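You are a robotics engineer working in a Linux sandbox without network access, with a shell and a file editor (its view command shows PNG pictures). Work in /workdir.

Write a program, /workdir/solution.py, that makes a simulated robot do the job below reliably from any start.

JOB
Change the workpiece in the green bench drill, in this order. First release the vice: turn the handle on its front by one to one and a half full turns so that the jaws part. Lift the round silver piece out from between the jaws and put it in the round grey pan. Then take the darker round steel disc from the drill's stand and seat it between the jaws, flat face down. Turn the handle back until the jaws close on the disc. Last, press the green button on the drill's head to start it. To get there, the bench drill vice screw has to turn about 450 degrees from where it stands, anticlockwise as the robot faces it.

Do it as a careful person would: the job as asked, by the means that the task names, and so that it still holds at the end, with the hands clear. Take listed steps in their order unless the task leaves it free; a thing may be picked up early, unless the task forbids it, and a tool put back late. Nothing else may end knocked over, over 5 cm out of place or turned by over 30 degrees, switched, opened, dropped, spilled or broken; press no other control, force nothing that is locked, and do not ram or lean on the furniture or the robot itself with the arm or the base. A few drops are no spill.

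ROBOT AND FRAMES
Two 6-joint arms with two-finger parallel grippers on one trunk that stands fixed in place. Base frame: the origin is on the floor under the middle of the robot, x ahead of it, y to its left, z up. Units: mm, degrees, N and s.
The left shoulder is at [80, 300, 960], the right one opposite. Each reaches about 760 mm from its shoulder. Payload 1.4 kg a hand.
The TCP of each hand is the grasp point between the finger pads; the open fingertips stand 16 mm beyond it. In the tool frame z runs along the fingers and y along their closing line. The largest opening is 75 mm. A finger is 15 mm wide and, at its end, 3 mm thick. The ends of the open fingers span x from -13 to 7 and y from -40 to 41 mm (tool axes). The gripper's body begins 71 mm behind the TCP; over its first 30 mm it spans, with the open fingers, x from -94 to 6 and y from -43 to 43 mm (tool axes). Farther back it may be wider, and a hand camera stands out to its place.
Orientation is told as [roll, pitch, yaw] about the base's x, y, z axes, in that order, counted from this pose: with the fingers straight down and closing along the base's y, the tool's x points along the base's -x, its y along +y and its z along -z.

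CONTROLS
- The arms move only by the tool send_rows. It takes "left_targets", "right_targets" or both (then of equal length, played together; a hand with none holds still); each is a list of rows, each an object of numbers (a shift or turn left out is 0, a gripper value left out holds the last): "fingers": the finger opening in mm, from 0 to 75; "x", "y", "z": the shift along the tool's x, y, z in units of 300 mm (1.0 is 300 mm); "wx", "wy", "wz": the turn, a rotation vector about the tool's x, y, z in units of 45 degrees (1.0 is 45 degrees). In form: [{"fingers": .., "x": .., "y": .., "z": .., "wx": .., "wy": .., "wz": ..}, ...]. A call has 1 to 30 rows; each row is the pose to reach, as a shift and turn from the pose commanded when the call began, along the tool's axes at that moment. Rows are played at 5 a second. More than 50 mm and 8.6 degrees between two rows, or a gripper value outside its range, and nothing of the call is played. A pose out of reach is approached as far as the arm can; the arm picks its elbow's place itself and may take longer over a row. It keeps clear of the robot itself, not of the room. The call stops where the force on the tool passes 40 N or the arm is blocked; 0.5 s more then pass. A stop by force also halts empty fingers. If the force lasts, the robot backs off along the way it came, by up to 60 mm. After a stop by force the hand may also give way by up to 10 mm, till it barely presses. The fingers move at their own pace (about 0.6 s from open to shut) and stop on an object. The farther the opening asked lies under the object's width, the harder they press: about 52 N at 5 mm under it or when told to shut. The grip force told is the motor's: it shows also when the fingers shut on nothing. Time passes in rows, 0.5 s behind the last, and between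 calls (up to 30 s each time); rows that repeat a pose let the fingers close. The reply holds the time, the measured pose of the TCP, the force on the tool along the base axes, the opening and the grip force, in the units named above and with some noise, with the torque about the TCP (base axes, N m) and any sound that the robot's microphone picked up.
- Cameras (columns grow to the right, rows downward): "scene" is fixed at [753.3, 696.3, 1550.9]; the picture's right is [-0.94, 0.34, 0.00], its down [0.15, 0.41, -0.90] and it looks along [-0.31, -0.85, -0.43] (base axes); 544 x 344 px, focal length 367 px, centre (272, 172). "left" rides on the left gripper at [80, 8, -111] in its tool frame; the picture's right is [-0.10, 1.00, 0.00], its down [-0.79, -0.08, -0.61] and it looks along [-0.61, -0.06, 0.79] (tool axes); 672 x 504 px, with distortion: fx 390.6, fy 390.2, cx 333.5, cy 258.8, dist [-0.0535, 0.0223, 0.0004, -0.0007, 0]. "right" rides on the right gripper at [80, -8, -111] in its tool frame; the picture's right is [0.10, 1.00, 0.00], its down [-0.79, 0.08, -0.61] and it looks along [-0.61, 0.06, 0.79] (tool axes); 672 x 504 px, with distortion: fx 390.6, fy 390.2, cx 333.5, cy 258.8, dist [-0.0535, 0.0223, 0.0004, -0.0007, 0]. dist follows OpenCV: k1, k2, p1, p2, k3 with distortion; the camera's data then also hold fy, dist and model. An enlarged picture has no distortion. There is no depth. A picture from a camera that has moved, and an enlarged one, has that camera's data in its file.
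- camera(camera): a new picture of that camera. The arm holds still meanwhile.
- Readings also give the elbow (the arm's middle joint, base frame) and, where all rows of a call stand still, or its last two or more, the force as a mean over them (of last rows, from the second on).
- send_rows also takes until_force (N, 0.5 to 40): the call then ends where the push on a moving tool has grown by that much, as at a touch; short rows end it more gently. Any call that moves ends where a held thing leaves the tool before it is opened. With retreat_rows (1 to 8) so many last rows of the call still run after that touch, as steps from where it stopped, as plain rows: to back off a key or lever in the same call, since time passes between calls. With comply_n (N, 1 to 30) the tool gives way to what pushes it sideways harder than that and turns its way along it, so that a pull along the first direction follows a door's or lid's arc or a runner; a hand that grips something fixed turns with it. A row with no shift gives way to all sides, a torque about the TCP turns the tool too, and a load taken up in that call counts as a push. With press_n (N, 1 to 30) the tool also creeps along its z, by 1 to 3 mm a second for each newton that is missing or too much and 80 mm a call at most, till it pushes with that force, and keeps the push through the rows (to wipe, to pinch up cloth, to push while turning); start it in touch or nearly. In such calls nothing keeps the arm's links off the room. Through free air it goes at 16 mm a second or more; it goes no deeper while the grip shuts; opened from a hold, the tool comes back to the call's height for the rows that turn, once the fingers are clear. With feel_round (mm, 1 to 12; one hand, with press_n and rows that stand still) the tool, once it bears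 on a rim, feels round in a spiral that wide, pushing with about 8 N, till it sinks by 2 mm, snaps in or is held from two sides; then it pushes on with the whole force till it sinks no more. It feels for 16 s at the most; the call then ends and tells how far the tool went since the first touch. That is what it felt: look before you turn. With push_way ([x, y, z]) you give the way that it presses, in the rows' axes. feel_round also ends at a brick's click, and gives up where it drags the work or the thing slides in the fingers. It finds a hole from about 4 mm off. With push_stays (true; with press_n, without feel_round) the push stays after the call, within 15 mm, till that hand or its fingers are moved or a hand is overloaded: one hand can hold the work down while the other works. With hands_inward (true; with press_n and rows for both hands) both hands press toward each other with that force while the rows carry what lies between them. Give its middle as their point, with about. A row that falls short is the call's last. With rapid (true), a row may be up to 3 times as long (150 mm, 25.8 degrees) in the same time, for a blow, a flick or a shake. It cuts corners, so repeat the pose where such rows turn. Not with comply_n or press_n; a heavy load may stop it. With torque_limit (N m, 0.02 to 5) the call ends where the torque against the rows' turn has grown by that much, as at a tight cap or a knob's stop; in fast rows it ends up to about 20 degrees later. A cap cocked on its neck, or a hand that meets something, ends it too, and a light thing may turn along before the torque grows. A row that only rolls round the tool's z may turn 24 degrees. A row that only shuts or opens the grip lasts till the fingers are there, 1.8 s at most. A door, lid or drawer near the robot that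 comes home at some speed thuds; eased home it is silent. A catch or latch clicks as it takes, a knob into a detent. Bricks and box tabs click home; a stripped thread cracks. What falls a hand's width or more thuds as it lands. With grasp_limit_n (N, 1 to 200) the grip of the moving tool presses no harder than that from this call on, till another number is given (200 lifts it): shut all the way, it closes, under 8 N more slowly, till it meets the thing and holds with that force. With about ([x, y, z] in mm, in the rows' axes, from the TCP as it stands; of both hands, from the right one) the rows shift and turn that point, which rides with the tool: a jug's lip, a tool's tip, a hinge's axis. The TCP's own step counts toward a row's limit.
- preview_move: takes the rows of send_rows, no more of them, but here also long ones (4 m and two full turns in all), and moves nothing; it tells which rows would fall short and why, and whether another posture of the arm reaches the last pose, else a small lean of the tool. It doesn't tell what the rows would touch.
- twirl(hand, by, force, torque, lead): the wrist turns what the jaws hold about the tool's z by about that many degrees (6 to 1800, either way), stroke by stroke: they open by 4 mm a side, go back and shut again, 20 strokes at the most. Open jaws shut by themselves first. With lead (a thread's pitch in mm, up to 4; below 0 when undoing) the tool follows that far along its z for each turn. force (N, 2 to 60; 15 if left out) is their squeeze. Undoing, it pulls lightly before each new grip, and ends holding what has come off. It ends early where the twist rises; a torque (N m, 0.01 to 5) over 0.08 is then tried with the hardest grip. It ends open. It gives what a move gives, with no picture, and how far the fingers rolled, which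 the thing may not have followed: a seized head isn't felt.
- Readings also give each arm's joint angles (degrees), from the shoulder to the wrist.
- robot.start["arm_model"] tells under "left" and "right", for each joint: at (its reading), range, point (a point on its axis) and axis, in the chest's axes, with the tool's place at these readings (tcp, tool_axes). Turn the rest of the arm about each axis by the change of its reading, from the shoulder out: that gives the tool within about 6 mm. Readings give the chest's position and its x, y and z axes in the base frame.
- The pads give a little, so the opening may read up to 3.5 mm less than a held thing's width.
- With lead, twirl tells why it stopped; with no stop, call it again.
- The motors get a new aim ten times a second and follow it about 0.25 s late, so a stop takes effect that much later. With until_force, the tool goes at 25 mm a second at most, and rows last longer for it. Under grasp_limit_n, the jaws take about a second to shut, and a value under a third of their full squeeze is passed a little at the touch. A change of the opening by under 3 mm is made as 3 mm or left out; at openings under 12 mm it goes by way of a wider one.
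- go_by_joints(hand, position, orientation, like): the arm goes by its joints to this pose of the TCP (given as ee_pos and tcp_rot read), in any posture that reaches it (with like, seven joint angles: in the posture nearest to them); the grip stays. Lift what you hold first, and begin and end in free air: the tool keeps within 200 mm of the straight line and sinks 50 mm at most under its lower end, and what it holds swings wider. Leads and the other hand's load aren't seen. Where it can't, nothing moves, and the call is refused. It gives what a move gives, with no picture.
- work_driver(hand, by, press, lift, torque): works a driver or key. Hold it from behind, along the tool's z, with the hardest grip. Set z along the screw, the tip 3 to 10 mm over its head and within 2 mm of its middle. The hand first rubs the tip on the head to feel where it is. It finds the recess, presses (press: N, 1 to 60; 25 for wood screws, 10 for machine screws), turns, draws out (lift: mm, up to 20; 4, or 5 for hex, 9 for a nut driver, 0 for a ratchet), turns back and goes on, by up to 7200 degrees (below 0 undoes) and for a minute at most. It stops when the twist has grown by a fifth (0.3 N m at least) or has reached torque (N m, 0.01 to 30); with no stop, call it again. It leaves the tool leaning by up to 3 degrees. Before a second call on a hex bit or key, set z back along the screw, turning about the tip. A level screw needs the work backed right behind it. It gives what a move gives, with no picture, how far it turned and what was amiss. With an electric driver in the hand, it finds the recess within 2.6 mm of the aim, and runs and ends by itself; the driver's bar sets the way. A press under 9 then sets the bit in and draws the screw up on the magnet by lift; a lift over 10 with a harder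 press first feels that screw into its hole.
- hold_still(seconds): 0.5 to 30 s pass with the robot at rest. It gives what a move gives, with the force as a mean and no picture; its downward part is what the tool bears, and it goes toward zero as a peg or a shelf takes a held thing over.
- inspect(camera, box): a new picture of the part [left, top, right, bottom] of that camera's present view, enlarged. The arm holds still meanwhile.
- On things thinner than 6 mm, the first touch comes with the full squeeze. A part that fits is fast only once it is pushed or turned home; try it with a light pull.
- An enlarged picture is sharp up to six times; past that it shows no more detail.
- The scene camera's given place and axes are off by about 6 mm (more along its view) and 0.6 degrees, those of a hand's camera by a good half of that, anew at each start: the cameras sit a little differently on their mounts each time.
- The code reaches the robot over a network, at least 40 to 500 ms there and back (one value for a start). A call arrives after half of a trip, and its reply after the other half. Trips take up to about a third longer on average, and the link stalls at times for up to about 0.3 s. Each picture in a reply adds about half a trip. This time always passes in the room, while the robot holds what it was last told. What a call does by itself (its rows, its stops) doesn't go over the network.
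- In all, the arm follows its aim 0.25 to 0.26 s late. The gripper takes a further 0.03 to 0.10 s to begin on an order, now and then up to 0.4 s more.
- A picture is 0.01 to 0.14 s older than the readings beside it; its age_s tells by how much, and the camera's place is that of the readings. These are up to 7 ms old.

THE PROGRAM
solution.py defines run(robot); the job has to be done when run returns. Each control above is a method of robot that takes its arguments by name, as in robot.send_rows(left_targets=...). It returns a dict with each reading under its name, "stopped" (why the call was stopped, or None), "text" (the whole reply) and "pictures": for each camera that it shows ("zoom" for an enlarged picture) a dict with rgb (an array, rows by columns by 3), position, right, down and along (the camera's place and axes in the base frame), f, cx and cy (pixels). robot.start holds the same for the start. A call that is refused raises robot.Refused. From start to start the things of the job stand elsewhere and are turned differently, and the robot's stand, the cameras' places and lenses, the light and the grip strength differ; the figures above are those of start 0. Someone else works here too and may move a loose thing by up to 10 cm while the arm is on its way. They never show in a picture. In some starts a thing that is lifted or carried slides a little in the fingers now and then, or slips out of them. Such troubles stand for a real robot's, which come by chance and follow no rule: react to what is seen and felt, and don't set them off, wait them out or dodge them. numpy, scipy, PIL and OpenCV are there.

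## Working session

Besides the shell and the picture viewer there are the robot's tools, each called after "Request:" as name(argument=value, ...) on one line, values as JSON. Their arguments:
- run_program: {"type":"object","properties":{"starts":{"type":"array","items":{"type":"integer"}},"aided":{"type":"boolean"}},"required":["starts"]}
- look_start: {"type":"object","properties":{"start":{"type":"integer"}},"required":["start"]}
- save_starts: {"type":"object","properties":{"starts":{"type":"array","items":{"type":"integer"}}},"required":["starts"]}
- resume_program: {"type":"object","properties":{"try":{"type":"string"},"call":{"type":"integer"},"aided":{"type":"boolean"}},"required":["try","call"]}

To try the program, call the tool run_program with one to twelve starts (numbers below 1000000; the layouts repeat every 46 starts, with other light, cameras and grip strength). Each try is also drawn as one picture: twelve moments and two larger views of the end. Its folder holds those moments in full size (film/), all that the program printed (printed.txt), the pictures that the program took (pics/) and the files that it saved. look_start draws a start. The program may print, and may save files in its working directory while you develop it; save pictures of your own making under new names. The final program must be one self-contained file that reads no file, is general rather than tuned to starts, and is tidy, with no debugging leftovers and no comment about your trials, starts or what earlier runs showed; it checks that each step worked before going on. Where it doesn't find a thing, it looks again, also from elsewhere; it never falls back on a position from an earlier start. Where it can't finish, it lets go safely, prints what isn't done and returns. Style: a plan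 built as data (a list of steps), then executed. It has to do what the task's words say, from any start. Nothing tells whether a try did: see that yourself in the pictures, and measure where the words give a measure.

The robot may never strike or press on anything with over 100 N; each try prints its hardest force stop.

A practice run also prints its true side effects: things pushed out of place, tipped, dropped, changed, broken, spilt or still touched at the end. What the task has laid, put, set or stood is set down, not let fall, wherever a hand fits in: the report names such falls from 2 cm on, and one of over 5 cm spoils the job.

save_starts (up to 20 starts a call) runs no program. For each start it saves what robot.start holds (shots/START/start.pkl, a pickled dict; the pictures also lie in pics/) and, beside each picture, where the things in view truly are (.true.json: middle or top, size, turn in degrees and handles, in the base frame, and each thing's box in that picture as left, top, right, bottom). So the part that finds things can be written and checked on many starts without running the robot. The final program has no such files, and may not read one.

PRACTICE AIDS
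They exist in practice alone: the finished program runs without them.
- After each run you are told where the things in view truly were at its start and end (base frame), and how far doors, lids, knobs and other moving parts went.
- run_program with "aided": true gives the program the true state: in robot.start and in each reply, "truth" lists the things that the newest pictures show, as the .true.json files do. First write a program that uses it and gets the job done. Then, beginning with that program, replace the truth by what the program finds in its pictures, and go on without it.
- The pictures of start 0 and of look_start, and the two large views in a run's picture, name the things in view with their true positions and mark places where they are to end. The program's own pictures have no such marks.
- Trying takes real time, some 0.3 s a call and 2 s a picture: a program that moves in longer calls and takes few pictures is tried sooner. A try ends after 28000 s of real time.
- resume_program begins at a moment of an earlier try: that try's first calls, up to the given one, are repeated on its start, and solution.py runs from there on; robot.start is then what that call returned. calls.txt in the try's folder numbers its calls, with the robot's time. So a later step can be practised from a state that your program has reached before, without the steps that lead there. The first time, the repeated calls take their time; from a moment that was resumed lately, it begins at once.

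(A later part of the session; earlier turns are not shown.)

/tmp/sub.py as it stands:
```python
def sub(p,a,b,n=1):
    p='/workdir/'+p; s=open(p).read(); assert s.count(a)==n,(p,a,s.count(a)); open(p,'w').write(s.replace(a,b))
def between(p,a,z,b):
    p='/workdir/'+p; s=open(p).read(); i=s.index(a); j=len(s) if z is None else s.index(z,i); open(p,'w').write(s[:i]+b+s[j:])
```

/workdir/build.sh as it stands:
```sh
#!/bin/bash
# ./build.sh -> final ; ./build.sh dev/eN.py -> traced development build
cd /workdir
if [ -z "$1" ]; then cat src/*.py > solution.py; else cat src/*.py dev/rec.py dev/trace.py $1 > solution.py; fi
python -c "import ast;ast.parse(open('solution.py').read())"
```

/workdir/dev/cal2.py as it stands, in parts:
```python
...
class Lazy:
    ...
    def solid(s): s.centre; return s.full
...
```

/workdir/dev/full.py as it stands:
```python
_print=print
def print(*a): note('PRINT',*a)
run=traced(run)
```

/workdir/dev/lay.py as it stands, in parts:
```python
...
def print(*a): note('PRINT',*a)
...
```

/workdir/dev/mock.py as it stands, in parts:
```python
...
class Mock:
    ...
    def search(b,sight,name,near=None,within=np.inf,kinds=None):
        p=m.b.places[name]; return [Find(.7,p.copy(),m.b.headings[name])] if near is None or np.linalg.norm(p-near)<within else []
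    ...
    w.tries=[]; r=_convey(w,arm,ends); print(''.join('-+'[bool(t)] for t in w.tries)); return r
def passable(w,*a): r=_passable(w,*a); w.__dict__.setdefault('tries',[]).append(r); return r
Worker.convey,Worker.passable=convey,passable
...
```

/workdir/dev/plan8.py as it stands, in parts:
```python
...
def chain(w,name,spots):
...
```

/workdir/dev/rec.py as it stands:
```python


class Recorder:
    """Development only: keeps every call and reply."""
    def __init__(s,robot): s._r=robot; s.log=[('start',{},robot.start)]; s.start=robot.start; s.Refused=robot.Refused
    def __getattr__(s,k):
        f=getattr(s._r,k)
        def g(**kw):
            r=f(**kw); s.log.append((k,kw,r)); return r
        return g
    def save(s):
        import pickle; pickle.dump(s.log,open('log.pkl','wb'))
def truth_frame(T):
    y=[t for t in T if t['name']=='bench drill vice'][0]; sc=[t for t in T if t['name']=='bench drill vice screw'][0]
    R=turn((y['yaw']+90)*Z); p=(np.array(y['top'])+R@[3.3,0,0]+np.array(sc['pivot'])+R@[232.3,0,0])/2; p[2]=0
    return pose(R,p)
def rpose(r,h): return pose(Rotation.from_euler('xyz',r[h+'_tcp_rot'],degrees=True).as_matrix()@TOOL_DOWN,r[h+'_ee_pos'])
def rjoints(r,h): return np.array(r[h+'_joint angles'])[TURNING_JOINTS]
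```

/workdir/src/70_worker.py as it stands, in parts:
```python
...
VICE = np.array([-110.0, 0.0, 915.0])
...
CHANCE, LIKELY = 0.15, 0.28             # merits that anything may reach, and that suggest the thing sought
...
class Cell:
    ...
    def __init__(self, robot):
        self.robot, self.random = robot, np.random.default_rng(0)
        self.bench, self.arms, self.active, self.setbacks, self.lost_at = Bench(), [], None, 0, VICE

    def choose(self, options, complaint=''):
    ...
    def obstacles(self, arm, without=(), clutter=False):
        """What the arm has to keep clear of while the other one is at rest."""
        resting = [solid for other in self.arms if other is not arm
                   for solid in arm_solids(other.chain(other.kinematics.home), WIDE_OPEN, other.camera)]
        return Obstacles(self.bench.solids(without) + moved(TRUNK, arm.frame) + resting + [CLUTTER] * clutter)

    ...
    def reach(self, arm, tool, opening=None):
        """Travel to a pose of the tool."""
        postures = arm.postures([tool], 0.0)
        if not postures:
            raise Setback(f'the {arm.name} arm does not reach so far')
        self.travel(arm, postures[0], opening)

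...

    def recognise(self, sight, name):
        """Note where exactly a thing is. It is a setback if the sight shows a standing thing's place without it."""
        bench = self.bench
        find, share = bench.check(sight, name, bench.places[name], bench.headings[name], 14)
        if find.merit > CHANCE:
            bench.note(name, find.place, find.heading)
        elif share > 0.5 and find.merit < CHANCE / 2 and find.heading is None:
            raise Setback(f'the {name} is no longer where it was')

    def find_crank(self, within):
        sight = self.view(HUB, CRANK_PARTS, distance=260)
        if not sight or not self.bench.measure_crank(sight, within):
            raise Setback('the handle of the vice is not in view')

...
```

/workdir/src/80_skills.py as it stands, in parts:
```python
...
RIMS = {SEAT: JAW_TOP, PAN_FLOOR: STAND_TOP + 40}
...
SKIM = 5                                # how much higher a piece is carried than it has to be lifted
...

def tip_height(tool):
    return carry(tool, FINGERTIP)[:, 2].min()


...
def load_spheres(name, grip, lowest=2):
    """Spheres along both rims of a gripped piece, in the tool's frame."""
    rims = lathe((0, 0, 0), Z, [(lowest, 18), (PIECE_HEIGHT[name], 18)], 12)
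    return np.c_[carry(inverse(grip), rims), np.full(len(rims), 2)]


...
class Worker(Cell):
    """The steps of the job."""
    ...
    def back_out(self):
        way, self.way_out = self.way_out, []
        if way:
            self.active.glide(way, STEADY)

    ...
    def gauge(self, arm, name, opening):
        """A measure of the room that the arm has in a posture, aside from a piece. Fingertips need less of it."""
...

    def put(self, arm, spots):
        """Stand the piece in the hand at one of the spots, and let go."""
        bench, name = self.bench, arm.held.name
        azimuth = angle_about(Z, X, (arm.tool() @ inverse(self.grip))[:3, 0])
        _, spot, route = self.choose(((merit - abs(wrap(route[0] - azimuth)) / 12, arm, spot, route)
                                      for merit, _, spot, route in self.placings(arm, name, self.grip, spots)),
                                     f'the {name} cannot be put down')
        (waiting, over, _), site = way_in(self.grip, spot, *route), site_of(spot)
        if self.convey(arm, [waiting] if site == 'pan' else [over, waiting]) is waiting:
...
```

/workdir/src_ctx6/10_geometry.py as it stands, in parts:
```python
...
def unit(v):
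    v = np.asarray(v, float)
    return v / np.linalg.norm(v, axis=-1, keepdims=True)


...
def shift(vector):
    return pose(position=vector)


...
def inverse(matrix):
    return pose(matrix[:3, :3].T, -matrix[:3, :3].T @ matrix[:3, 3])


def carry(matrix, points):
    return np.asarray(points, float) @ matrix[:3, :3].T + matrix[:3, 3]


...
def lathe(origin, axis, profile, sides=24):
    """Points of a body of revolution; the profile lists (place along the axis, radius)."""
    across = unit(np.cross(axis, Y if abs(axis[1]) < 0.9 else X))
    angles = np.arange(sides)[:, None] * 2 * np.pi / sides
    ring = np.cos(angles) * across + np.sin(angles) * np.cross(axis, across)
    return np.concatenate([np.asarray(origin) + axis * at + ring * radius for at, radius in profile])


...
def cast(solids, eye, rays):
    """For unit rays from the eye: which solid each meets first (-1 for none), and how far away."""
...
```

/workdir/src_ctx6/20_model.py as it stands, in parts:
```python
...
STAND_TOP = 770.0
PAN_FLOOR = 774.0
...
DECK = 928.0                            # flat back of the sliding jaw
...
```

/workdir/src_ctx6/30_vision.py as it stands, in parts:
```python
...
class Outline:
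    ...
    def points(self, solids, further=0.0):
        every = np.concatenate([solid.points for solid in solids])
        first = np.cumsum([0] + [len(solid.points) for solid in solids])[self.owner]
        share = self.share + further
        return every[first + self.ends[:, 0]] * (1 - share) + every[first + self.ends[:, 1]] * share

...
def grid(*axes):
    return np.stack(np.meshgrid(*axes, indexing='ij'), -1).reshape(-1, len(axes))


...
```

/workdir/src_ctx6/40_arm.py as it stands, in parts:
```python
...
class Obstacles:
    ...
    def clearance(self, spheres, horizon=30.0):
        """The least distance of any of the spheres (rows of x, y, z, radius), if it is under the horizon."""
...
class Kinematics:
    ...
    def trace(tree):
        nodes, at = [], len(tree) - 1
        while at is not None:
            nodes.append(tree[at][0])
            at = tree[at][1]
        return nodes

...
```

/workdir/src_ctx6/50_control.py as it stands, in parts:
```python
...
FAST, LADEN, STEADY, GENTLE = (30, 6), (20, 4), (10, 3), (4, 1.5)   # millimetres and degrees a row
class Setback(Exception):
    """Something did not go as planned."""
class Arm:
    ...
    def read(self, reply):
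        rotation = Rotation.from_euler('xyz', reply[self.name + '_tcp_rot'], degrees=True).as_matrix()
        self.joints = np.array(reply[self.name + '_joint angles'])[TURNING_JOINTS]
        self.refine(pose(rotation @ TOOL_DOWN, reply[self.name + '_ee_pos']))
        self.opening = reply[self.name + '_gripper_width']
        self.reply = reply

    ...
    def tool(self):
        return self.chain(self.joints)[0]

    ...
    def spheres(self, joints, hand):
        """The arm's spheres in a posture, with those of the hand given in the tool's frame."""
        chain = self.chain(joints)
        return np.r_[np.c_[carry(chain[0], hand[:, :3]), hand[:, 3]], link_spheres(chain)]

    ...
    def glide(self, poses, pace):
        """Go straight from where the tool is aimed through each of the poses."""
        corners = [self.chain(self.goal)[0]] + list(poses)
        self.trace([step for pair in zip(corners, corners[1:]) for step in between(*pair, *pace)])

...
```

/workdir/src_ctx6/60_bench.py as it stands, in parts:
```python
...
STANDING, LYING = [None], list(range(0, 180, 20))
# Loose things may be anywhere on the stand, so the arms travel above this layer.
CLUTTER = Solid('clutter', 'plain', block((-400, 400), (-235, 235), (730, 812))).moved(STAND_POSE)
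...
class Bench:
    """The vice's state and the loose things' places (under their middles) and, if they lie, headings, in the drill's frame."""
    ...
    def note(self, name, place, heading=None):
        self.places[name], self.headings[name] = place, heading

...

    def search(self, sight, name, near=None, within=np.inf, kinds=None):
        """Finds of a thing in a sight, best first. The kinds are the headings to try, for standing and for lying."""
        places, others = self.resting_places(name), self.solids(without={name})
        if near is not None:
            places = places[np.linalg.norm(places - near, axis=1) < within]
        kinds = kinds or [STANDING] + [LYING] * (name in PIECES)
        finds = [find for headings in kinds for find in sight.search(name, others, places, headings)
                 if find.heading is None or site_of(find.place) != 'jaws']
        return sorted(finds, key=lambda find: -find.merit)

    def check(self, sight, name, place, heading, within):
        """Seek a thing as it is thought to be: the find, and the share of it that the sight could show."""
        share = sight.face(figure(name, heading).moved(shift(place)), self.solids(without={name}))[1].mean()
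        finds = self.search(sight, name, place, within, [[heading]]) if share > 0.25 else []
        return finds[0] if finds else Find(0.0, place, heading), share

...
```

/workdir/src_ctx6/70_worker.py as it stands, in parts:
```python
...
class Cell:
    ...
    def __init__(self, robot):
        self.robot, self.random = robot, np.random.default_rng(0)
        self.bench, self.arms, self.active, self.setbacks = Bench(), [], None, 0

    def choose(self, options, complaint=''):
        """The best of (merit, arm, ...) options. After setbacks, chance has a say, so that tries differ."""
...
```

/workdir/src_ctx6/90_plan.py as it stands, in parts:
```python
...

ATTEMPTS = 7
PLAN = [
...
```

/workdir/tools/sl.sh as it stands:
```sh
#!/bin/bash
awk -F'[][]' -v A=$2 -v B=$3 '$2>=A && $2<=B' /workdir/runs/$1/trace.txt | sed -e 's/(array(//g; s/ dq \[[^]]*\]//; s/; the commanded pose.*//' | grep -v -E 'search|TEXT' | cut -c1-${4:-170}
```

View /workdir/v/a.png

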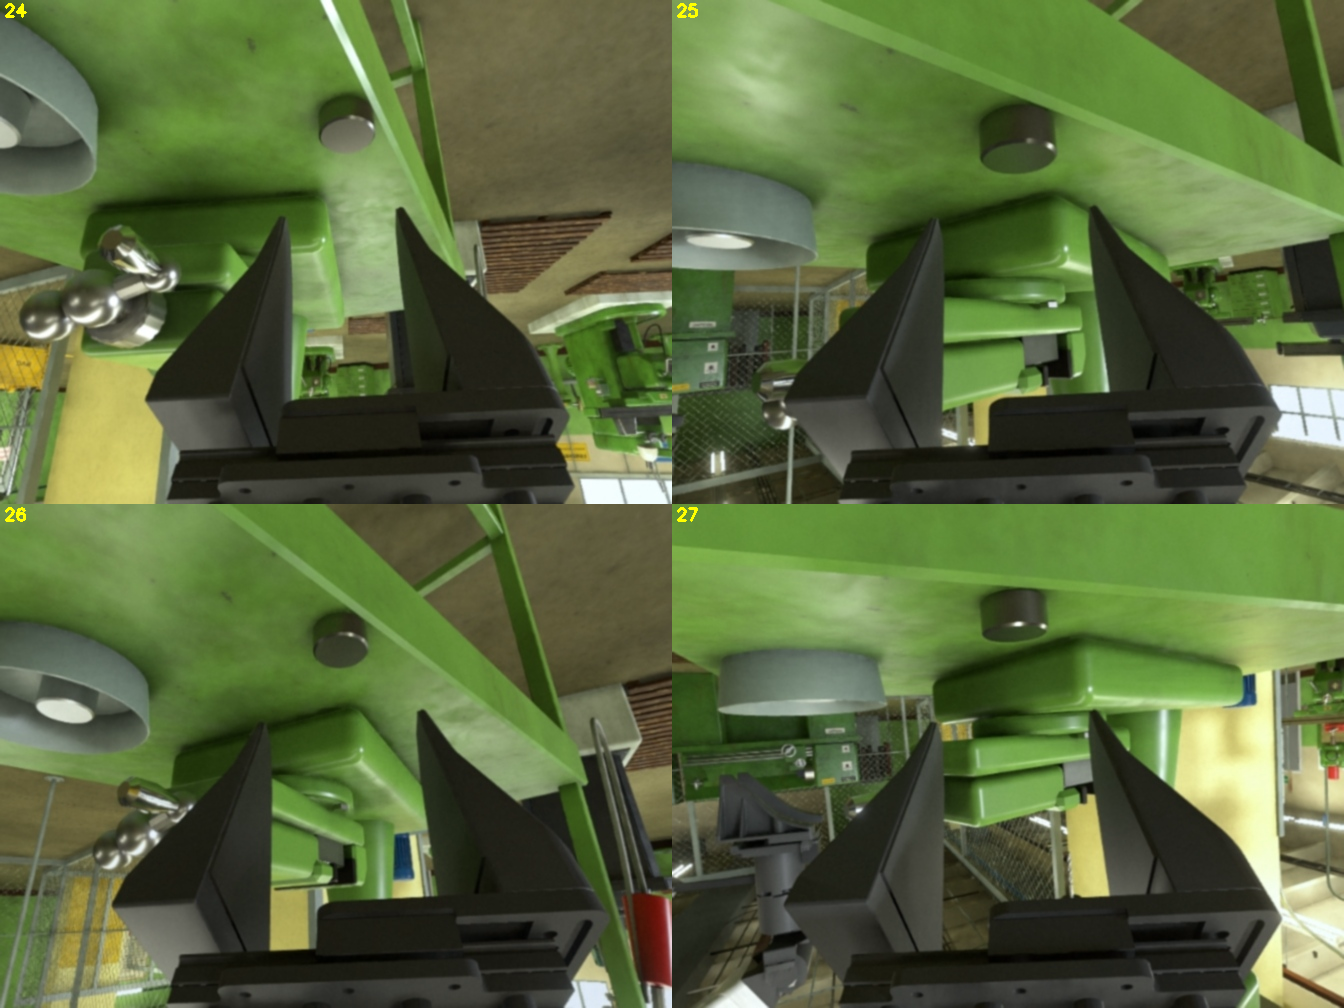

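```bash
cd /workdir && cat > tools/falls.py <<'E'
import pickle,sys,glob,re,numpy as np
for d in sorted(glob.glob(sys.argv[1])):
    try: L=open(d+'/trace.txt').read().split('\n')
    except Exception: continue
    for i,l in enumerate(L):
        if 'PRINT' in l and 'left the tool' in l:
            grab=[x for x in L[:i] if 'fingers 0.0' in x][-1]; 
            nxt=[x for x in L[i:] if 'fingers' in x or 'look#' in x][0]
            loc=[x for x in L[i:] if 'located s' in x][:1]
            f=lambda x:re.search(r'tool (\[[^]]*\])',x).group(1)
            print(d[5:],'from',f(grab),'at',f(nxt),'->',re.sub(r'.*located (\w+).*true \(array\(',r'\1 ',loc[0]) if loc else None)
E
python tools/falls.py 'runs/0[12]*' | sed 's/\.[0-9]*//g; s/  */ /g'; ls runs | grep -c -E '^0(19|2)'
```

```text
017_start19 from [-123 0 967] at [-368 -121 923] -> None
018_start19 from [-150 -3 954 ] at [-386 24 951] -> None
018_start21 from [-351 58 792] at [-391 59 897] -> None
018_start5 from [-300 -19 791] at [-338 -47 892] -> None
019_start2 from [ -6 -2 938] at [ -4 -1 976] -> silver [ -5, -0, 910 ]), 0)
019_start2 from [-324 51 790] at [-72 -16 984] -> steel [-365, 58, 766 ]), 90)
020_start50 from [-125 -1 950] at [-284 -111 955] -> silver [-158, -21, 928 ]), 0)
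020_start58 from [ -5 1 940 ] at [-337 -123 952] -> silver [ -6, 3, 910 ]), 0)
020_start58 from [ -7 7 939] at [-334 -71 949] -> None
021_start46 from [-121 1 947] at [-118 3 986] -> steel [-120, 3, 928 ]), 0)
021_start46 from [-122 0 945] at [-119 4 982 ] -> steel [-121, 2, 928 ]), 0)
021_start47 from [ -4 -13 938] at [ 4 -6 968] -> silver [ -6, -13, 910 ]), 0)
021_start48 from [-126 -2 949] at [-29 18 989] -> steel [-80, 3, 927 ]), 9)
021_start67 from [-219 -273 798] at [-216 -273 880] -> silver [-200, -203, 770 ]), 0)
021_start74 from [ -5 -4 939] at [-125 -1 979 ] -> silver [-126, -4, 928 ]), 0)
022_start124 from [ -6 -3 939] at [ -2 -3 971] -> silver [ -3, -2, 910 ]), 0)
023_start129 from [-127 -0 949] at [-202 -92 972] -> silver [-222, -159, 767 ]), 90)
023_start97 from [-298 -16 788 ] at [-294 -21 891] -> steel [-275, -21, 770 ]), 0)
023_start99 from [-124 -2 949] at [-243 -88 978] -> silver [-252, -72, 774 ]), 0)
60
```

```bash
cd /workdir && sed -n 1,137p src/10_geometry.py; sed -n 1,48p src/40_arm.py
```

```text
import collections
import copy
import itertools

import cv2
import numpy as np
from scipy.spatial import ConvexHull
from scipy.spatial.transform import Rotation

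X, Y, Z = np.eye(3)


# ---------------------------------------------------------------- geometry

def unit(v):
    v = np.asarray(v, float)
    return v / np.linalg.norm(v, axis=-1, keepdims=True)


def turn(vector):
    """Rotation matrix of a rotation vector in degrees."""
    return cv2.Rodrigues(np.radians(np.asarray(vector, float)))[0]


def turn_vector(rotation):
    return Rotation.from_matrix(rotation).as_rotvec(degrees=True)


def cross(a, b):
    """The cross product along the last axis; quicker than numpy's for a few vectors."""
    return a[..., [1, 2, 0]] * b[..., [2, 0, 1]] - a[..., [2, 0, 1]] * b[..., [1, 2, 0]]


def angle_about(axis, a, b):
    """Degrees by which a has to turn about the axis to point like b."""
    return np.degrees(np.arctan2(axis @ cross(a, b), a @ b - (a @ axis) * (b @ axis)))


def pose(rotation=np.eye(3), position=(0, 0, 0)):
    matrix = np.eye(4)
    matrix[:3, :3], matrix[:3, 3] = rotation, position
    return matrix


def shift(vector):
    return pose(position=vector)


def swing(vector, point):
    """Rotation about a point."""
    rotation = turn(vector)
    return pose(rotation, point - rotation @ point)


def nudge(step, point=np.zeros(3)):
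    """Small motion: three shifts and three turns about a point."""
    return shift(step[:3]) @ swing(step[3:6], point)


def inverse(matrix):
    return pose(matrix[:3, :3].T, -matrix[:3, :3].T @ matrix[:3, 3])


def carry(matrix, points):
    return np.asarray(points, float) @ matrix[:3, :3].T + matrix[:3, 3]


def wrap(degrees):
    return (degrees + 180) % 360 - 180


def lathe(origin, axis, profile, sides=24):
    """Points of a body of revolution; the profile lists (place along the axis, radius)."""
    across = unit(np.cross(axis, Y if abs(axis[1]) < 0.9 else X))
    angles = np.arange(sides)[:, None] * 2 * np.pi / sides
    ring = np.cos(angles) * across + np.sin(angles) * np.cross(axis, across)
    return np.concatenate([np.asarray(origin) + axis * at + ring * radius for at, radius in profile])


def ball(centre, radius, sides=16):
    angles = np.linspace(0, np.pi, sides // 2 + 1)
    return lathe(centre, Z, zip(radius * np.cos(angles), radius * np.sin(angles)), sides)


def block(xs, ys, zs, radius=0.0, sides=12):
    """Points of a box whose edges are rounded, or with four sides chamfered."""
    rounding = ball((0, 0, 0), 1.0, sides) if radius else np.zeros((1, 3))
    points = []
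    for signs in itertools.product((-1, 1), repeat=3):
        corner = [span[sign > 0] - sign * radius for span, sign in zip((xs, ys, zs), signs)]
        points.append(corner + radius * rounding[(rounding * signs > -1e-9).all(1)])
    return np.concatenate(points)


class Solid:
    """A convex body with a finish: 'green', 'plain' (any other colour) or 'shiny'."""

    def __init__(self, name, finish, points):
        self.name, self.finish, self.points = name, finish, np.asarray(points, float)
        hull = ConvexHull(self.points)
        _, first, facet = np.unique(hull.equations.round(4) + 0.0, axis=0, return_index=True, return_inverse=True)
        self.planes = hull.equations[first]
        facet = facet.ravel()
        triangle, corner = np.nonzero(facet[:, None] < facet[hull.neighbors])
        self.edges = np.c_[hull.simplices[triangle, (corner + 1) % 3], hull.simplices[triangle, (corner + 2) % 3]]
        self.sides = np.c_[facet[triangle], facet[hull.neighbors[triangle, corner]]]
        self.sharp = (self.planes[self.sides[:, 0], :3] * self.planes[self.sides[:, 1], :3]).sum(1) < 0.8
        self.centre = (self.points.min(0) + self.points.max(0)) / 2
        self.radius = np.linalg.norm(self.points - self.centre, axis=1).max()

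    def moved(self, matrix):
        other = copy.copy(self)
        other.points, other.centre = carry(matrix, self.points), carry(matrix, self.centre)
        other.planes = self.planes @ inverse(matrix)
        return other


def moved(solids, matrix):
    return [solid.moved(matrix) for solid in solids]


def cast(solids, eye, rays):
    """For unit rays from the eye: which solid each meets first (-1 for none), and how far away."""
    index, depth = np.full(len(rays), -1), np.full(len(rays), np.inf)
    for number, solid in enumerate(solids):
        offset = solid.centre - eye
        near = np.flatnonzero(offset @ offset - np.maximum(rays @ offset, 0) ** 2 < solid.radius ** 2)
        if not len(near):
            continue
        slope = rays[near] @ solid.planes[:, :3].T
        slope[slope == 0] = 1e-12
        reach = -(solid.planes @ np.r_[eye, 1]) / slope
        enter = np.where(slope < 0, reach, -np.inf).max(1)
        leave = np.where(slope > 0, reach, np.inf).min(1)
        hit = (enter < leave) & (enter > 0) & (enter < depth[near])
        index[near[hit]], depth[near[hit]] = number, enter[hit]
    return index, depth


# ---------------------------------------------------------------- arms

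TOOL_DOWN = np.diag([-1.0, 1.0, -1.0])
TURNING_JOINTS = [0, 1, 3, 4, 5, 6]
DIRECTIONS = unit(np.r_[[Z, -Z], lathe((0, 0, 0), Z, [(0, 1)], 24), lathe((0, 0, 0), Z, [(1, 1), (-1, 1)], 8),
                        lathe((0, 0, 0), Z, [(2.4, 1), (-2.4, 1), (1, 2.4), (-1, 2.4)], 4)]).astype(np.float32)


def tool_axes(azimuth, tilt, roll=0.0):
    """Fingers tilted from straight down toward an azimuth, then rolled about themselves."""
    return turn(azimuth * Z) @ turn(-tilt * Y) @ TOOL_DOWN @ turn(roll * Z)


def between(start, end, millimetres, degrees):
    """Poses along the straight way from start (left out) to end, in steps no longer than given."""
    vector, way = turn_vector(end[:3, :3] @ start[:3, :3].T), end[:3, 3] - start[:3, 3]
    count = int(max(np.linalg.norm(way) / millimetres, np.linalg.norm(vector) / degrees)) + 1
    return [pose(turn(vector * k / count) @ start[:3, :3], start[:3, 3] + way * k / count) for k in range(1, count + 1)]


def beads(start, end, radius, count):
    start, end = np.append(start, radius), np.append(end, radius)
    return start + np.arange(count)[:, None] / max(count - 1, 1) * (end - start)


class Obstacles:
    """Quick, slightly pessimistic distances from spheres to convex solids."""

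    def __init__(self, solids):
        self.extents = np.array([(solid.points @ DIRECTIONS.T).max(0) for solid in solids], np.float32)
        self.low = np.array([solid.points.min(0) for solid in solids], np.float32).T[..., None]
        self.high = np.array([solid.points.max(0) for solid in solids], np.float32).T[..., None]

    def clearance(self, spheres, horizon=30.0):
        """The least distance of any of the spheres (rows of x, y, z, radius), if it is under the horizon."""
        columns = np.ascontiguousarray(spheres.T, np.float32)
        centres, radii = columns[:3, None], columns[3]
        solid, sphere = np.nonzero(np.maximum(self.low - centres, centres - self.high).max(0) - radii < horizon)
        if not len(solid):
            return horizon
        gaps = (columns[:3, sphere].T @ DIRECTIONS.T - self.extents[solid]).max(1) - radii[sphere]
        return min(horizon, float(gaps.min()))


class Kinematics:
    """One arm's chain of six joints, in the base frame."""
```

```bash
cd /workdir && python - <<'E'
exec(open('tools/sub.py').read())
F='src/80_skills.py'
sub('src/60_bench.py','''    def search(self, sight, name, near''','''    def hazards(self, places):
        """How badly a piece would fall from each of the places: worst onto an edge, or from high up into the pan."""
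        solids = [solid for solid in self.solids() if solid.points[:, 2].min() < DECK]
        rays = (places[:, None] + lathe(-SKY, Z, [(0, 6), (0, 24), (0, 45)], 8)).reshape(-1, 3)
        drops = np.minimum(cast(solids, SKY, unit(rays))[1] - np.linalg.norm(rays, axis=1), STAND_TOP).reshape(len(places), -1)
        ragged = 0.2 + 0.2 * (np.ptp(drops, axis=1) > 6) + 0.3 * (np.ptp(drops[:, :16], axis=1) > 6)
        over_pan = np.linalg.norm((places - self.places.get('pan', np.inf))[:, :2], axis=1) < 70
        return np.minimum(drops.max(1) / 150, 1.3) * ragged + 0.5 * over_pan * (drops[:, 0] > 48)

    def search(self, sight, name, near''')
sub('src/60_bench.py','''# Loose things may be anywhere''','''SKY = 1e5 * Z
# Loose things may be anywhere''')
between(F,'    def passable(','    def put(self','''    def passable(self, arm, corners, wary=False):
        """Tells if the tool, with what it holds, can go straight from each of the poses to the next; if wary, with more room."""
        poses = [step for pair in zip(corners, corners[1:]) for step in between(*pair, 12, 5)]
        postures = arm.postures(poses, spare=2)
        if not postures or min(map(arm.leeway, postures)) < 2:
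            return False
        room, things = self.gauge(arm, None, arm.opening), self.obstacles(arm)
        load = arm.held and load_spheres(arm.held.name, self.grip)
        needed = min(9, room(postures[0]) - 1, max(1, room(postures[-1]) - 1))
        for number, joints in enumerate(postures):
            extra = wary * min(number, len(postures) - 1 - number)
            if arm.held and things.clearance(arm.spheres(joints, load)[:len(load)]) < min(7 + extra, 11):
                return False
            if room(joints) < min(needed + 2 * extra, 17):
                return False
        return True

    def detours(self, arm, start, end, top):
        """Ways for the laden tool that change height at some other place, where a fall would do clearly less harm; best first."""
        (low, high), foot = sorted((start, end), key=lambda tool: tool[2, 3]), inverse(self.grip)[:3, 3]
        bottom = low[2, 3] + max(0, RIMS[PAN_FLOOR] + 14 - carry(low, foot)[2])
        things, hand = self.obstacles(arm), arm.hand()

        def harm(corners):
            feet = [carry(corner, foot) for corner in corners]
            return self.bench.hazards(np.concatenate([np.linspace(*pair, round(np.linalg.norm(pair[1] - pair[0]) / 10), False)
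                                                      for pair in zip(feet, feet[1:])])).sum()

        ways, direct = [], harm([low, at_height(low, top), at_height(high, top)])
        for offset in grid(np.arange(-210, 211, 30), np.arange(-210, 211, 30), [0]):
            shaft = [shift(offset) @ at_height(low, height) for height in (bottom, top)]
            postures = arm.postures(shaft, spare=5)
            if postures and all(things.clearance(arm.spheres(joints, hand), 20) > 16 for joints in postures):
                corners = [low, at_height(low, bottom), *shaft, at_height(high, top), high]
                ways.append((harm(corners), corners if low is start else corners[::-1]))
        return [corners for risk, corners in sorted(ways, key=lambda way: way[0]) if risk < 0.8 * direct]

    def convey(self, arm, ends):
        """Carry the piece upright and no higher than need be to the first of the ends that can be reached so,
        or else by any free way to the last. Tells to which."""
        for backing in (False, True):
            if backing:
                self.back_out()
            start = arm.chain(arm.goal)[0]
            for end in ends:
                top = max(start[2, 3], end[2, 3] + SKIM)
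                direct = [start, at_height(start, top), at_height(end, top), end]
                detours = self.detours(arm, start, end, top) if abs(start[2, 3] - end[2, 3]) > 70 else []
                for corners in detours + [direct]:
                    if self.passable(arm, corners, corners is not direct):
                        self.way_out = []
                        for corner in corners:
                            if len(between(arm.chain(arm.goal)[0], corner, 1, 1)) > 1:
                                arm.glide([corner], LADEN)
                        return end
        self.reach(arm, ends[-1])
        return ends[-1]

''')
sub(F,'''def tip_height(tool):''','''def at_height(tool, height):
    return shift((height - tool[2, 3]) * Z) @ tool


def tip_height(tool):''')
W='src/70_worker.py'
between(W,'    def recognise','    def find_crank','''    def recognise(self, sight, name):
        """Note where exactly a thing is. It is a setback if the sight shows its place without it, unless that was checked before."""
        place = self.bench.places[name]
        find, share = self.bench.check(sight, name, place, self.bench.headings[name], 14)
        if find.merit > CHANCE:
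            self.bench.note(name, find.place, find.heading)
        elif share > 0.5 and find.merit < CHANCE / 2 and np.linalg.norm(place - self.doubted) > 10:
            self.doubted = place
            raise Setback(f'the {name} is not seen where it was')

''')
sub(W,'''        self.bench, self.arms, self.active, self.setbacks, self.lost_at = Bench(), [], None, 0, VICE
''','''        self.bench, self.arms, self.active, self.setbacks = Bench(), [], None, 0
        self.lost_at, self.doubted = VICE, np.inf
''')
sub('src/90_plan.py','ATTEMPTS = 7','ATTEMPTS = 9')
E
cat > dev/mock3.py <<'E'
import sys
src=open('/workdir/dev/mock.py').read()
a,b=src.split("if __name__")
exec(a)
_det=Worker.detours; _pas=Worker.passable
def harm(w,corners):
    feet=[carry(c,inverse(w.grip)[:3,3]) for c in corners]
    return w.bench.hazards(np.concatenate([np.linspace(*p,round(np.linalg.norm(p[1]-p[0])/10),False) for p in zip(feet,feet[1:])])).sum(),feet
def det(w,arm,start,end,top):
    w.t0=time.time(); r=_det(w,arm,start,end,top); w.direct=harm(w,[start,at_height(start,top),at_height(end,top),end]); w.nd=len(r); return r
def pas(w,arm,corners,wary=False):
    r=_pas(w,arm,corners,wary)
    if r and getattr(w,'t0',None):
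        h,f=harm(w,corners); sys.stdout.write(f"  {arm.held.name[:6]} {arm.name[0]} pan {w.bench.places['pan'][:2]} {f[0]}>{f[-1]} direct {w.direct[0]:.1f} n {w.nd} "+(f"via {f[3][:2]} {h:.1f}" if wary else '')+f" {time.time()-w.t0:.1f}s\n"); w.t0=None
    return r
Worker.detours=det; Worker.passable=pas
exec("if __name__"+b)
E
export OMP_NUM_THREADS=1; (timeout 570 python dev/mock3.py 0 1 2 3 4 6 7 13 16 17 > /tmp/m1.txt 2>&1 & timeout 570 python dev/mock3.py 19 21 27 28 30 31 34 37 39 45 > /tmp/m2.txt 2>&1; wait; cat /tmp/m1.txt /tmp/m2.txt | sed "s/\. */ /g; s/  */ /g; s/\['[-+].*//; s/most.*started//" | cut -c1-170)
```

```text
 silver r pan [-211 -126 ] [-123 -1 940 ]>[-244 -160 830 ] direct 27 9 n 9 via [ -94 -220 ] 20 2 0 4s
 steel r pan [-211 -126 ] [-322 -25 790 ]>[-121 -0 939 ] direct 13 7 n 0 0 3s
0 {'silver': 'pan', 'steel ': 'jaws'}  True calls 203 looks 43 worst (15 3, 82) cpu 34 
 silver r pan [-228 -85 ] [-123 2 945 ]>[-270 -158 849 ] direct 26 8 n 0 0 3s
 steel r pan [-228 -85 ] [-357 88 787 ]>[-121 0 939 ] direct 30 9 n 8 via [-327 -2 ] 20 4 0 4s
1 {'silver': 'pan', 'steel ': 'jaws'}  True calls 198 looks 45 worst (6 5, 85) cpu 30 
 silver r pan [-240 -139 ] [-121 -2 947 ]>[-281 -163 830 ] direct 32 3 n 22 via [-311 -43 ] 18 7 0 5s
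 steel r pan [-240 -139 ] [-318 52 788 ]>[-121 0 939 ] direct 15 0 n 0 0 2s
2 {'silver': 'pan', 'steel ': 'jaws'}  True calls 208 looks 47 worst (13 9, 123) cpu 49 
 silver r pan [-225 -88 ] [-124 -3 946 ]>[-237 -133 830 ] direct 28 0 n 22 via [-147 -193 ] 16 1 0 5s
 steel l pan [-225 -88 ] [-235 140 788 ]>[-121 -0 939 ] direct 24 3 n 4 via [-205 110 ] 15 0 0 4s
3 {'silver': 'pan', 'steel ': 'jaws'}  True calls 201 looks 43 worst (14 7, 84) cpu 31 
 silver r pan [-224 -70 ] [-121 -2 944 ]>[-246 -151 849 ] direct 24 9 n 27 via [-156 -181 ] 14 2 0 5s
 steel l pan [-224 -70 ] [-248 89 782 ]>[-121 0 939 ] direct 10 4 n 0 0 3s
4 {'silver': 'pan', 'steel ': 'jaws'}  True calls 208 looks 47 worst (6 9, 90) cpu 32 
 silver r pan [-207 -72 ] [-124 0 945 ]>[-229 -153 849 ] direct 23 7 n 19 via [-139 -183 ] 14 5 0 6s
 steel l pan [-207 -72 ] [-338 93 788 ]>[-121 -0 939 ] direct 23 2 n 5 via [-188 93 ] 14 6 0 4s
6 {'silver': 'pan', 'steel ': 'jaws'}  True calls 198 looks 43 worst (4 0, 79) cpu 28 
 silver r pan [-262 -83 ] [-124 -1 947 ]>[-343 -105 849 ] direct 30 5 n 16 via [-223 -225 ] 20 1 0 4s
 steel r pan [-262 -83 ] [-347 47 787 ]>[-121 -0 939 ] direct 16 5 n 0 0 3s
7 {'silver': 'pan', 'steel ': 'jaws'}  True calls 211 looks 48 worst (3 2, 82) cpu 44 
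 silver r pan [-268 -93 ] [-124 -4 947 ]>[-327 -152 849 ] direct 31 5 n 25 via [-177 -212 ] 16 3 0 4s
 steel l pan [-268 -93 ] [-295 93 782 ]>[-121 -0 939 ] direct 20 4 n 3 via [-235 93 ] 13 0 0 3s
13 {'silver': 'pan', 'steel ': 'jaws'}  True calls 193 looks 43 worst (6 0, 81) cpu 36 
 silver r pan [-265 -118 ] [-122 -1 948 ]>[-344 -164 840 ] direct 33 5 n 21 via [-164 -254 ] 20 9 0 6s
 steel r pan [-265 -118 ] [-336 63 788 ]>[-121 -0 939 ] direct 15 5 n 0 0 2s
16 {'silver': 'pan', 'steel ': 'jaws'}  True calls 197 looks 43 worst (3 0, 81) cpu 24 
 silver r pan [-266 -115 ] [-121 2 944 ]>[-354 -91 840 ] direct 31 5 n 19 via [-324 -1 ] 17 7 0 5s
 steel r pan [-266 -115 ] [-188 156 845 ]>[-146 0 939 ] direct 18 5 n 5 via [-188 96 ] 10 3 0 4s
17 {'silver': 'pan', 'steel ': 'jaws'}  True calls 217 looks 51 worst (2 2, 93) cpu 36 
 silver r pan [-195 -63 ] [-122 -2 944 ]>[-241 -142 839 ] direct 22 7 n 13 via [-121 -202 ] 14 8 0 5s
 steel r pan [-195 -63 ] [-339 -6 786 ]>[-146 -0 939 ] direct 15 0 n 0 0 3s
19 {'silver': 'pan', 'steel ': 'jaws'}  True calls 203 looks 43 worst (-3 6, 88) cpu 19 
 silver r pan [-262 -139 ] [-124 -1 944 ]>[-307 -151 830 ] direct 35 8 n 27 via [-157 -121 ] 18 9 0 4s
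 steel r pan [-262 -139 ] [-379 66 835 ]>[-146 0 939 ] direct 20 6 n 1 via [-319 -24 ] 15 4 0 1s
21 {'silver': 'pan', 'steel ': 'jaws'}  True calls 200 looks 47 worst (13 8, 83) cpu 43 
 silver r pan [-266 -110 ] [-122 -0 943 ]>[-347 -132 849 ] direct 31 9 n 20 via [-317 18 ] 22 0 0 3s
 steel l pan [-266 -110 ] [-329 93 788 ]>[-121 0 939 ] direct 22 3 n 3 via [-209 93 ] 14 9 0 4s
27 {'silver': 'pan', 'steel ': 'jaws'}  True calls 193 looks 45 worst (5 9, 56) cpu 36 
 silver r pan [-294 -92 ] [-123 -2 943 ]>[-334 -115 830 ] direct 35 3 n 32 via [-184 -145 ] 18 3 0 4s
 steel l pan [-294 -92 ] [-189 90 785 ]>[-146 -0 939 ] direct 8 7 n 0 0 2s
28 {'silver': 'pan', 'steel ': 'jaws'}  True calls 212 looks 46 worst (5 5, 89) cpu 54 
 silver r pan [-276 -91 ] [-121 3 943 ]>[-360 -91 849 ] direct 31 7 n 10 via [-330 29 ] 21 0 0 3s
 steel r pan [-276 -91 ] [-174 160 846 ]>[-146 0 939 ] direct 18 1 n 4 via [-174 100 ] 10 4 0 2s
30 {'silver': 'pan', 'steel ': 'jaws'}  True calls 224 looks 49 worst (7 6, 90) cpu 28 
 silver r pan [-247 -122 ] [-120 3 946 ]>[-320 -80 849 ] direct 27 4 n 13 via [-320 -20 ] 14 6 0 4s
 steel r pan [-247 -122 ] [-171 83 787 ]>[-121 -0 939 ] direct 10 7 n 0 0 2s
31 {'silver': 'pan', 'steel ': 'jaws'}  True calls 200 looks 47 worst (7 2, 85) cpu 30 
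 silver r pan [-201 -59 ] [-123 -4 948 ]>[-223 -141 849 ] direct 23 2 n 19 via [-133 -171 ] 14 3 0 6s
 steel r pan [-201 -59 ] [-346 -30 788 ]>[-121 -0 939 ] direct 25 5 n 6 via [-316 -0 ] 17 9 0 4s
34 {'silver': 'pan', 'steel ': 'jaws'}  True calls 197 looks 43 worst (1 4, 85) cpu 31 
 silver r pan [-218 -119 ] [-124 -3 947 ]>[-277 -179 849 ] direct 24 0 n 4 via [-307 -29 ] 17 8 0 6s
 steel l pan [-218 -119 ] [-275 98 786 ]>[-121 0 939 ] direct 19 0 n 2 via [-215 98 ] 12 9 0 3s
37 {'silver': 'pan', 'steel ': 'jaws'}  True calls 197 looks 43 worst (5 8, 75) cpu 36 
 silver r pan [-186 -73 ] [-123 -5 943 ]>[-207 -155 849 ] direct 22 2 n 8 via [ -87 -185 ] 15 7 0 6s
 steel l pan [-186 -73 ] [-338 96 790 ]>[-146 -0 939 ] direct 28 4 n 9 via [-338 6 ] 19 2 0 5s
39 {'silver': 'pan', 'steel ': 'jaws'}  True calls 216 looks 45 worst (4 1, 90) cpu 30 
 silver r pan [-235 -131 ] [-123 -3 945 ]>[-299 -195 839 ] direct 33 1 n 23 via [-149 -225 ] 17 9 0 8s
 steel r pan [-235 -131 ] [-347 -8 786 ]>[-121 0 939 ] direct 21 7 n 2 via [-317 -38 ] 16 7 0 3s
45 {'silver': 'pan', 'steel ': 'jaws'}  True calls 190 looks 43 worst (-4 1, 76) cpu 34 
```

```bash
cd /workdir && ./build.sh dev/full.py; tools/sl.sh 023_start100 146 160 200; tools/sl.sh 023_start120 104 120 160 | grep -E 'located|pushed|choose'
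```

```text
[146]   follow 7 miss [-0.9  0.1  0.6] F [-4.2  5.4  0.2]
[147] look#28 left sup 0.53 266 nudge [-1.1 -0.4  2.3 -0.2 -0.2 -0.2] tool [-144.1    3.9  956.9]
[147] settle [1.2 1.7 0.2]
[148]   follow 2 miss [ 1.7 -1.6  8.6] F [-0.7  1.3  3.2]
[149]   follow 1 miss [ 2.  -1.5  6.2] F [0.2 0.2 4.6]
[150]   follow 1 miss [ 1.1 -1.2  5.4] F [-0.1  0.6  1.4]
[151]   follow 1 miss [ 1.4 -1.   4.7] F [ 1.3 -1.9  3.7]
[152]   follow 1 miss [ 0.8 -1.5  4.6] F [0.2 1.1 4.5]
[153]   follow 1 miss [ 1.3 -1.2  4.5] F [0.1 0.  4. ]
[154]   follow 1 miss [ 1.3 -1.4  4.7] F [ 2.8 -4.2  5.2]
[155]   follow 1 miss [ 1.1 -1.2  4.2] F [ 0.5 -0.7  5.3]
[156]   follow 1 miss [ 0.9 -1.3  4.1] F [ 2.1 -0.9  5.2]
[157]   follow 1 miss [ 1.2 -1.1  4.1] F [ 3.1 -3.   5.6]
[158]   follow 1 miss [ 1.2 -0.1  2.8] F [-0.6  0.5  0.8]
[158] PRINT setback: something is in the way of the left hand
[160]   follow 8 miss [ 0.9  0.2 -0.5] F [ 4.  -5.1 -2.1]
[160] choose right [29.4 41.9 28.8 79.3 92.2  5.1]
[104] located steel disc [-218.3   66.9  770. ] None true [-219.1,   66.4,  770. ]), 0)
[104] choose left list [-198.3  101.5  770. ]
[111] pushed steel disc to [-198.3  101.5  770. ] true [-307.6,   63.9,  770. ]), 0)
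[111] choose left [ 17.   34.2  75.8  45.7  68.1 -39.3]
[113] choose left [ 31.2  33.9  78.3  53.2  80.9 -28.2]
[115] located steel disc [-307.    66.4  770. ] None true [-307.6,   63.9,  770. ]), 0)
[115] choose left ndarray tuple
```

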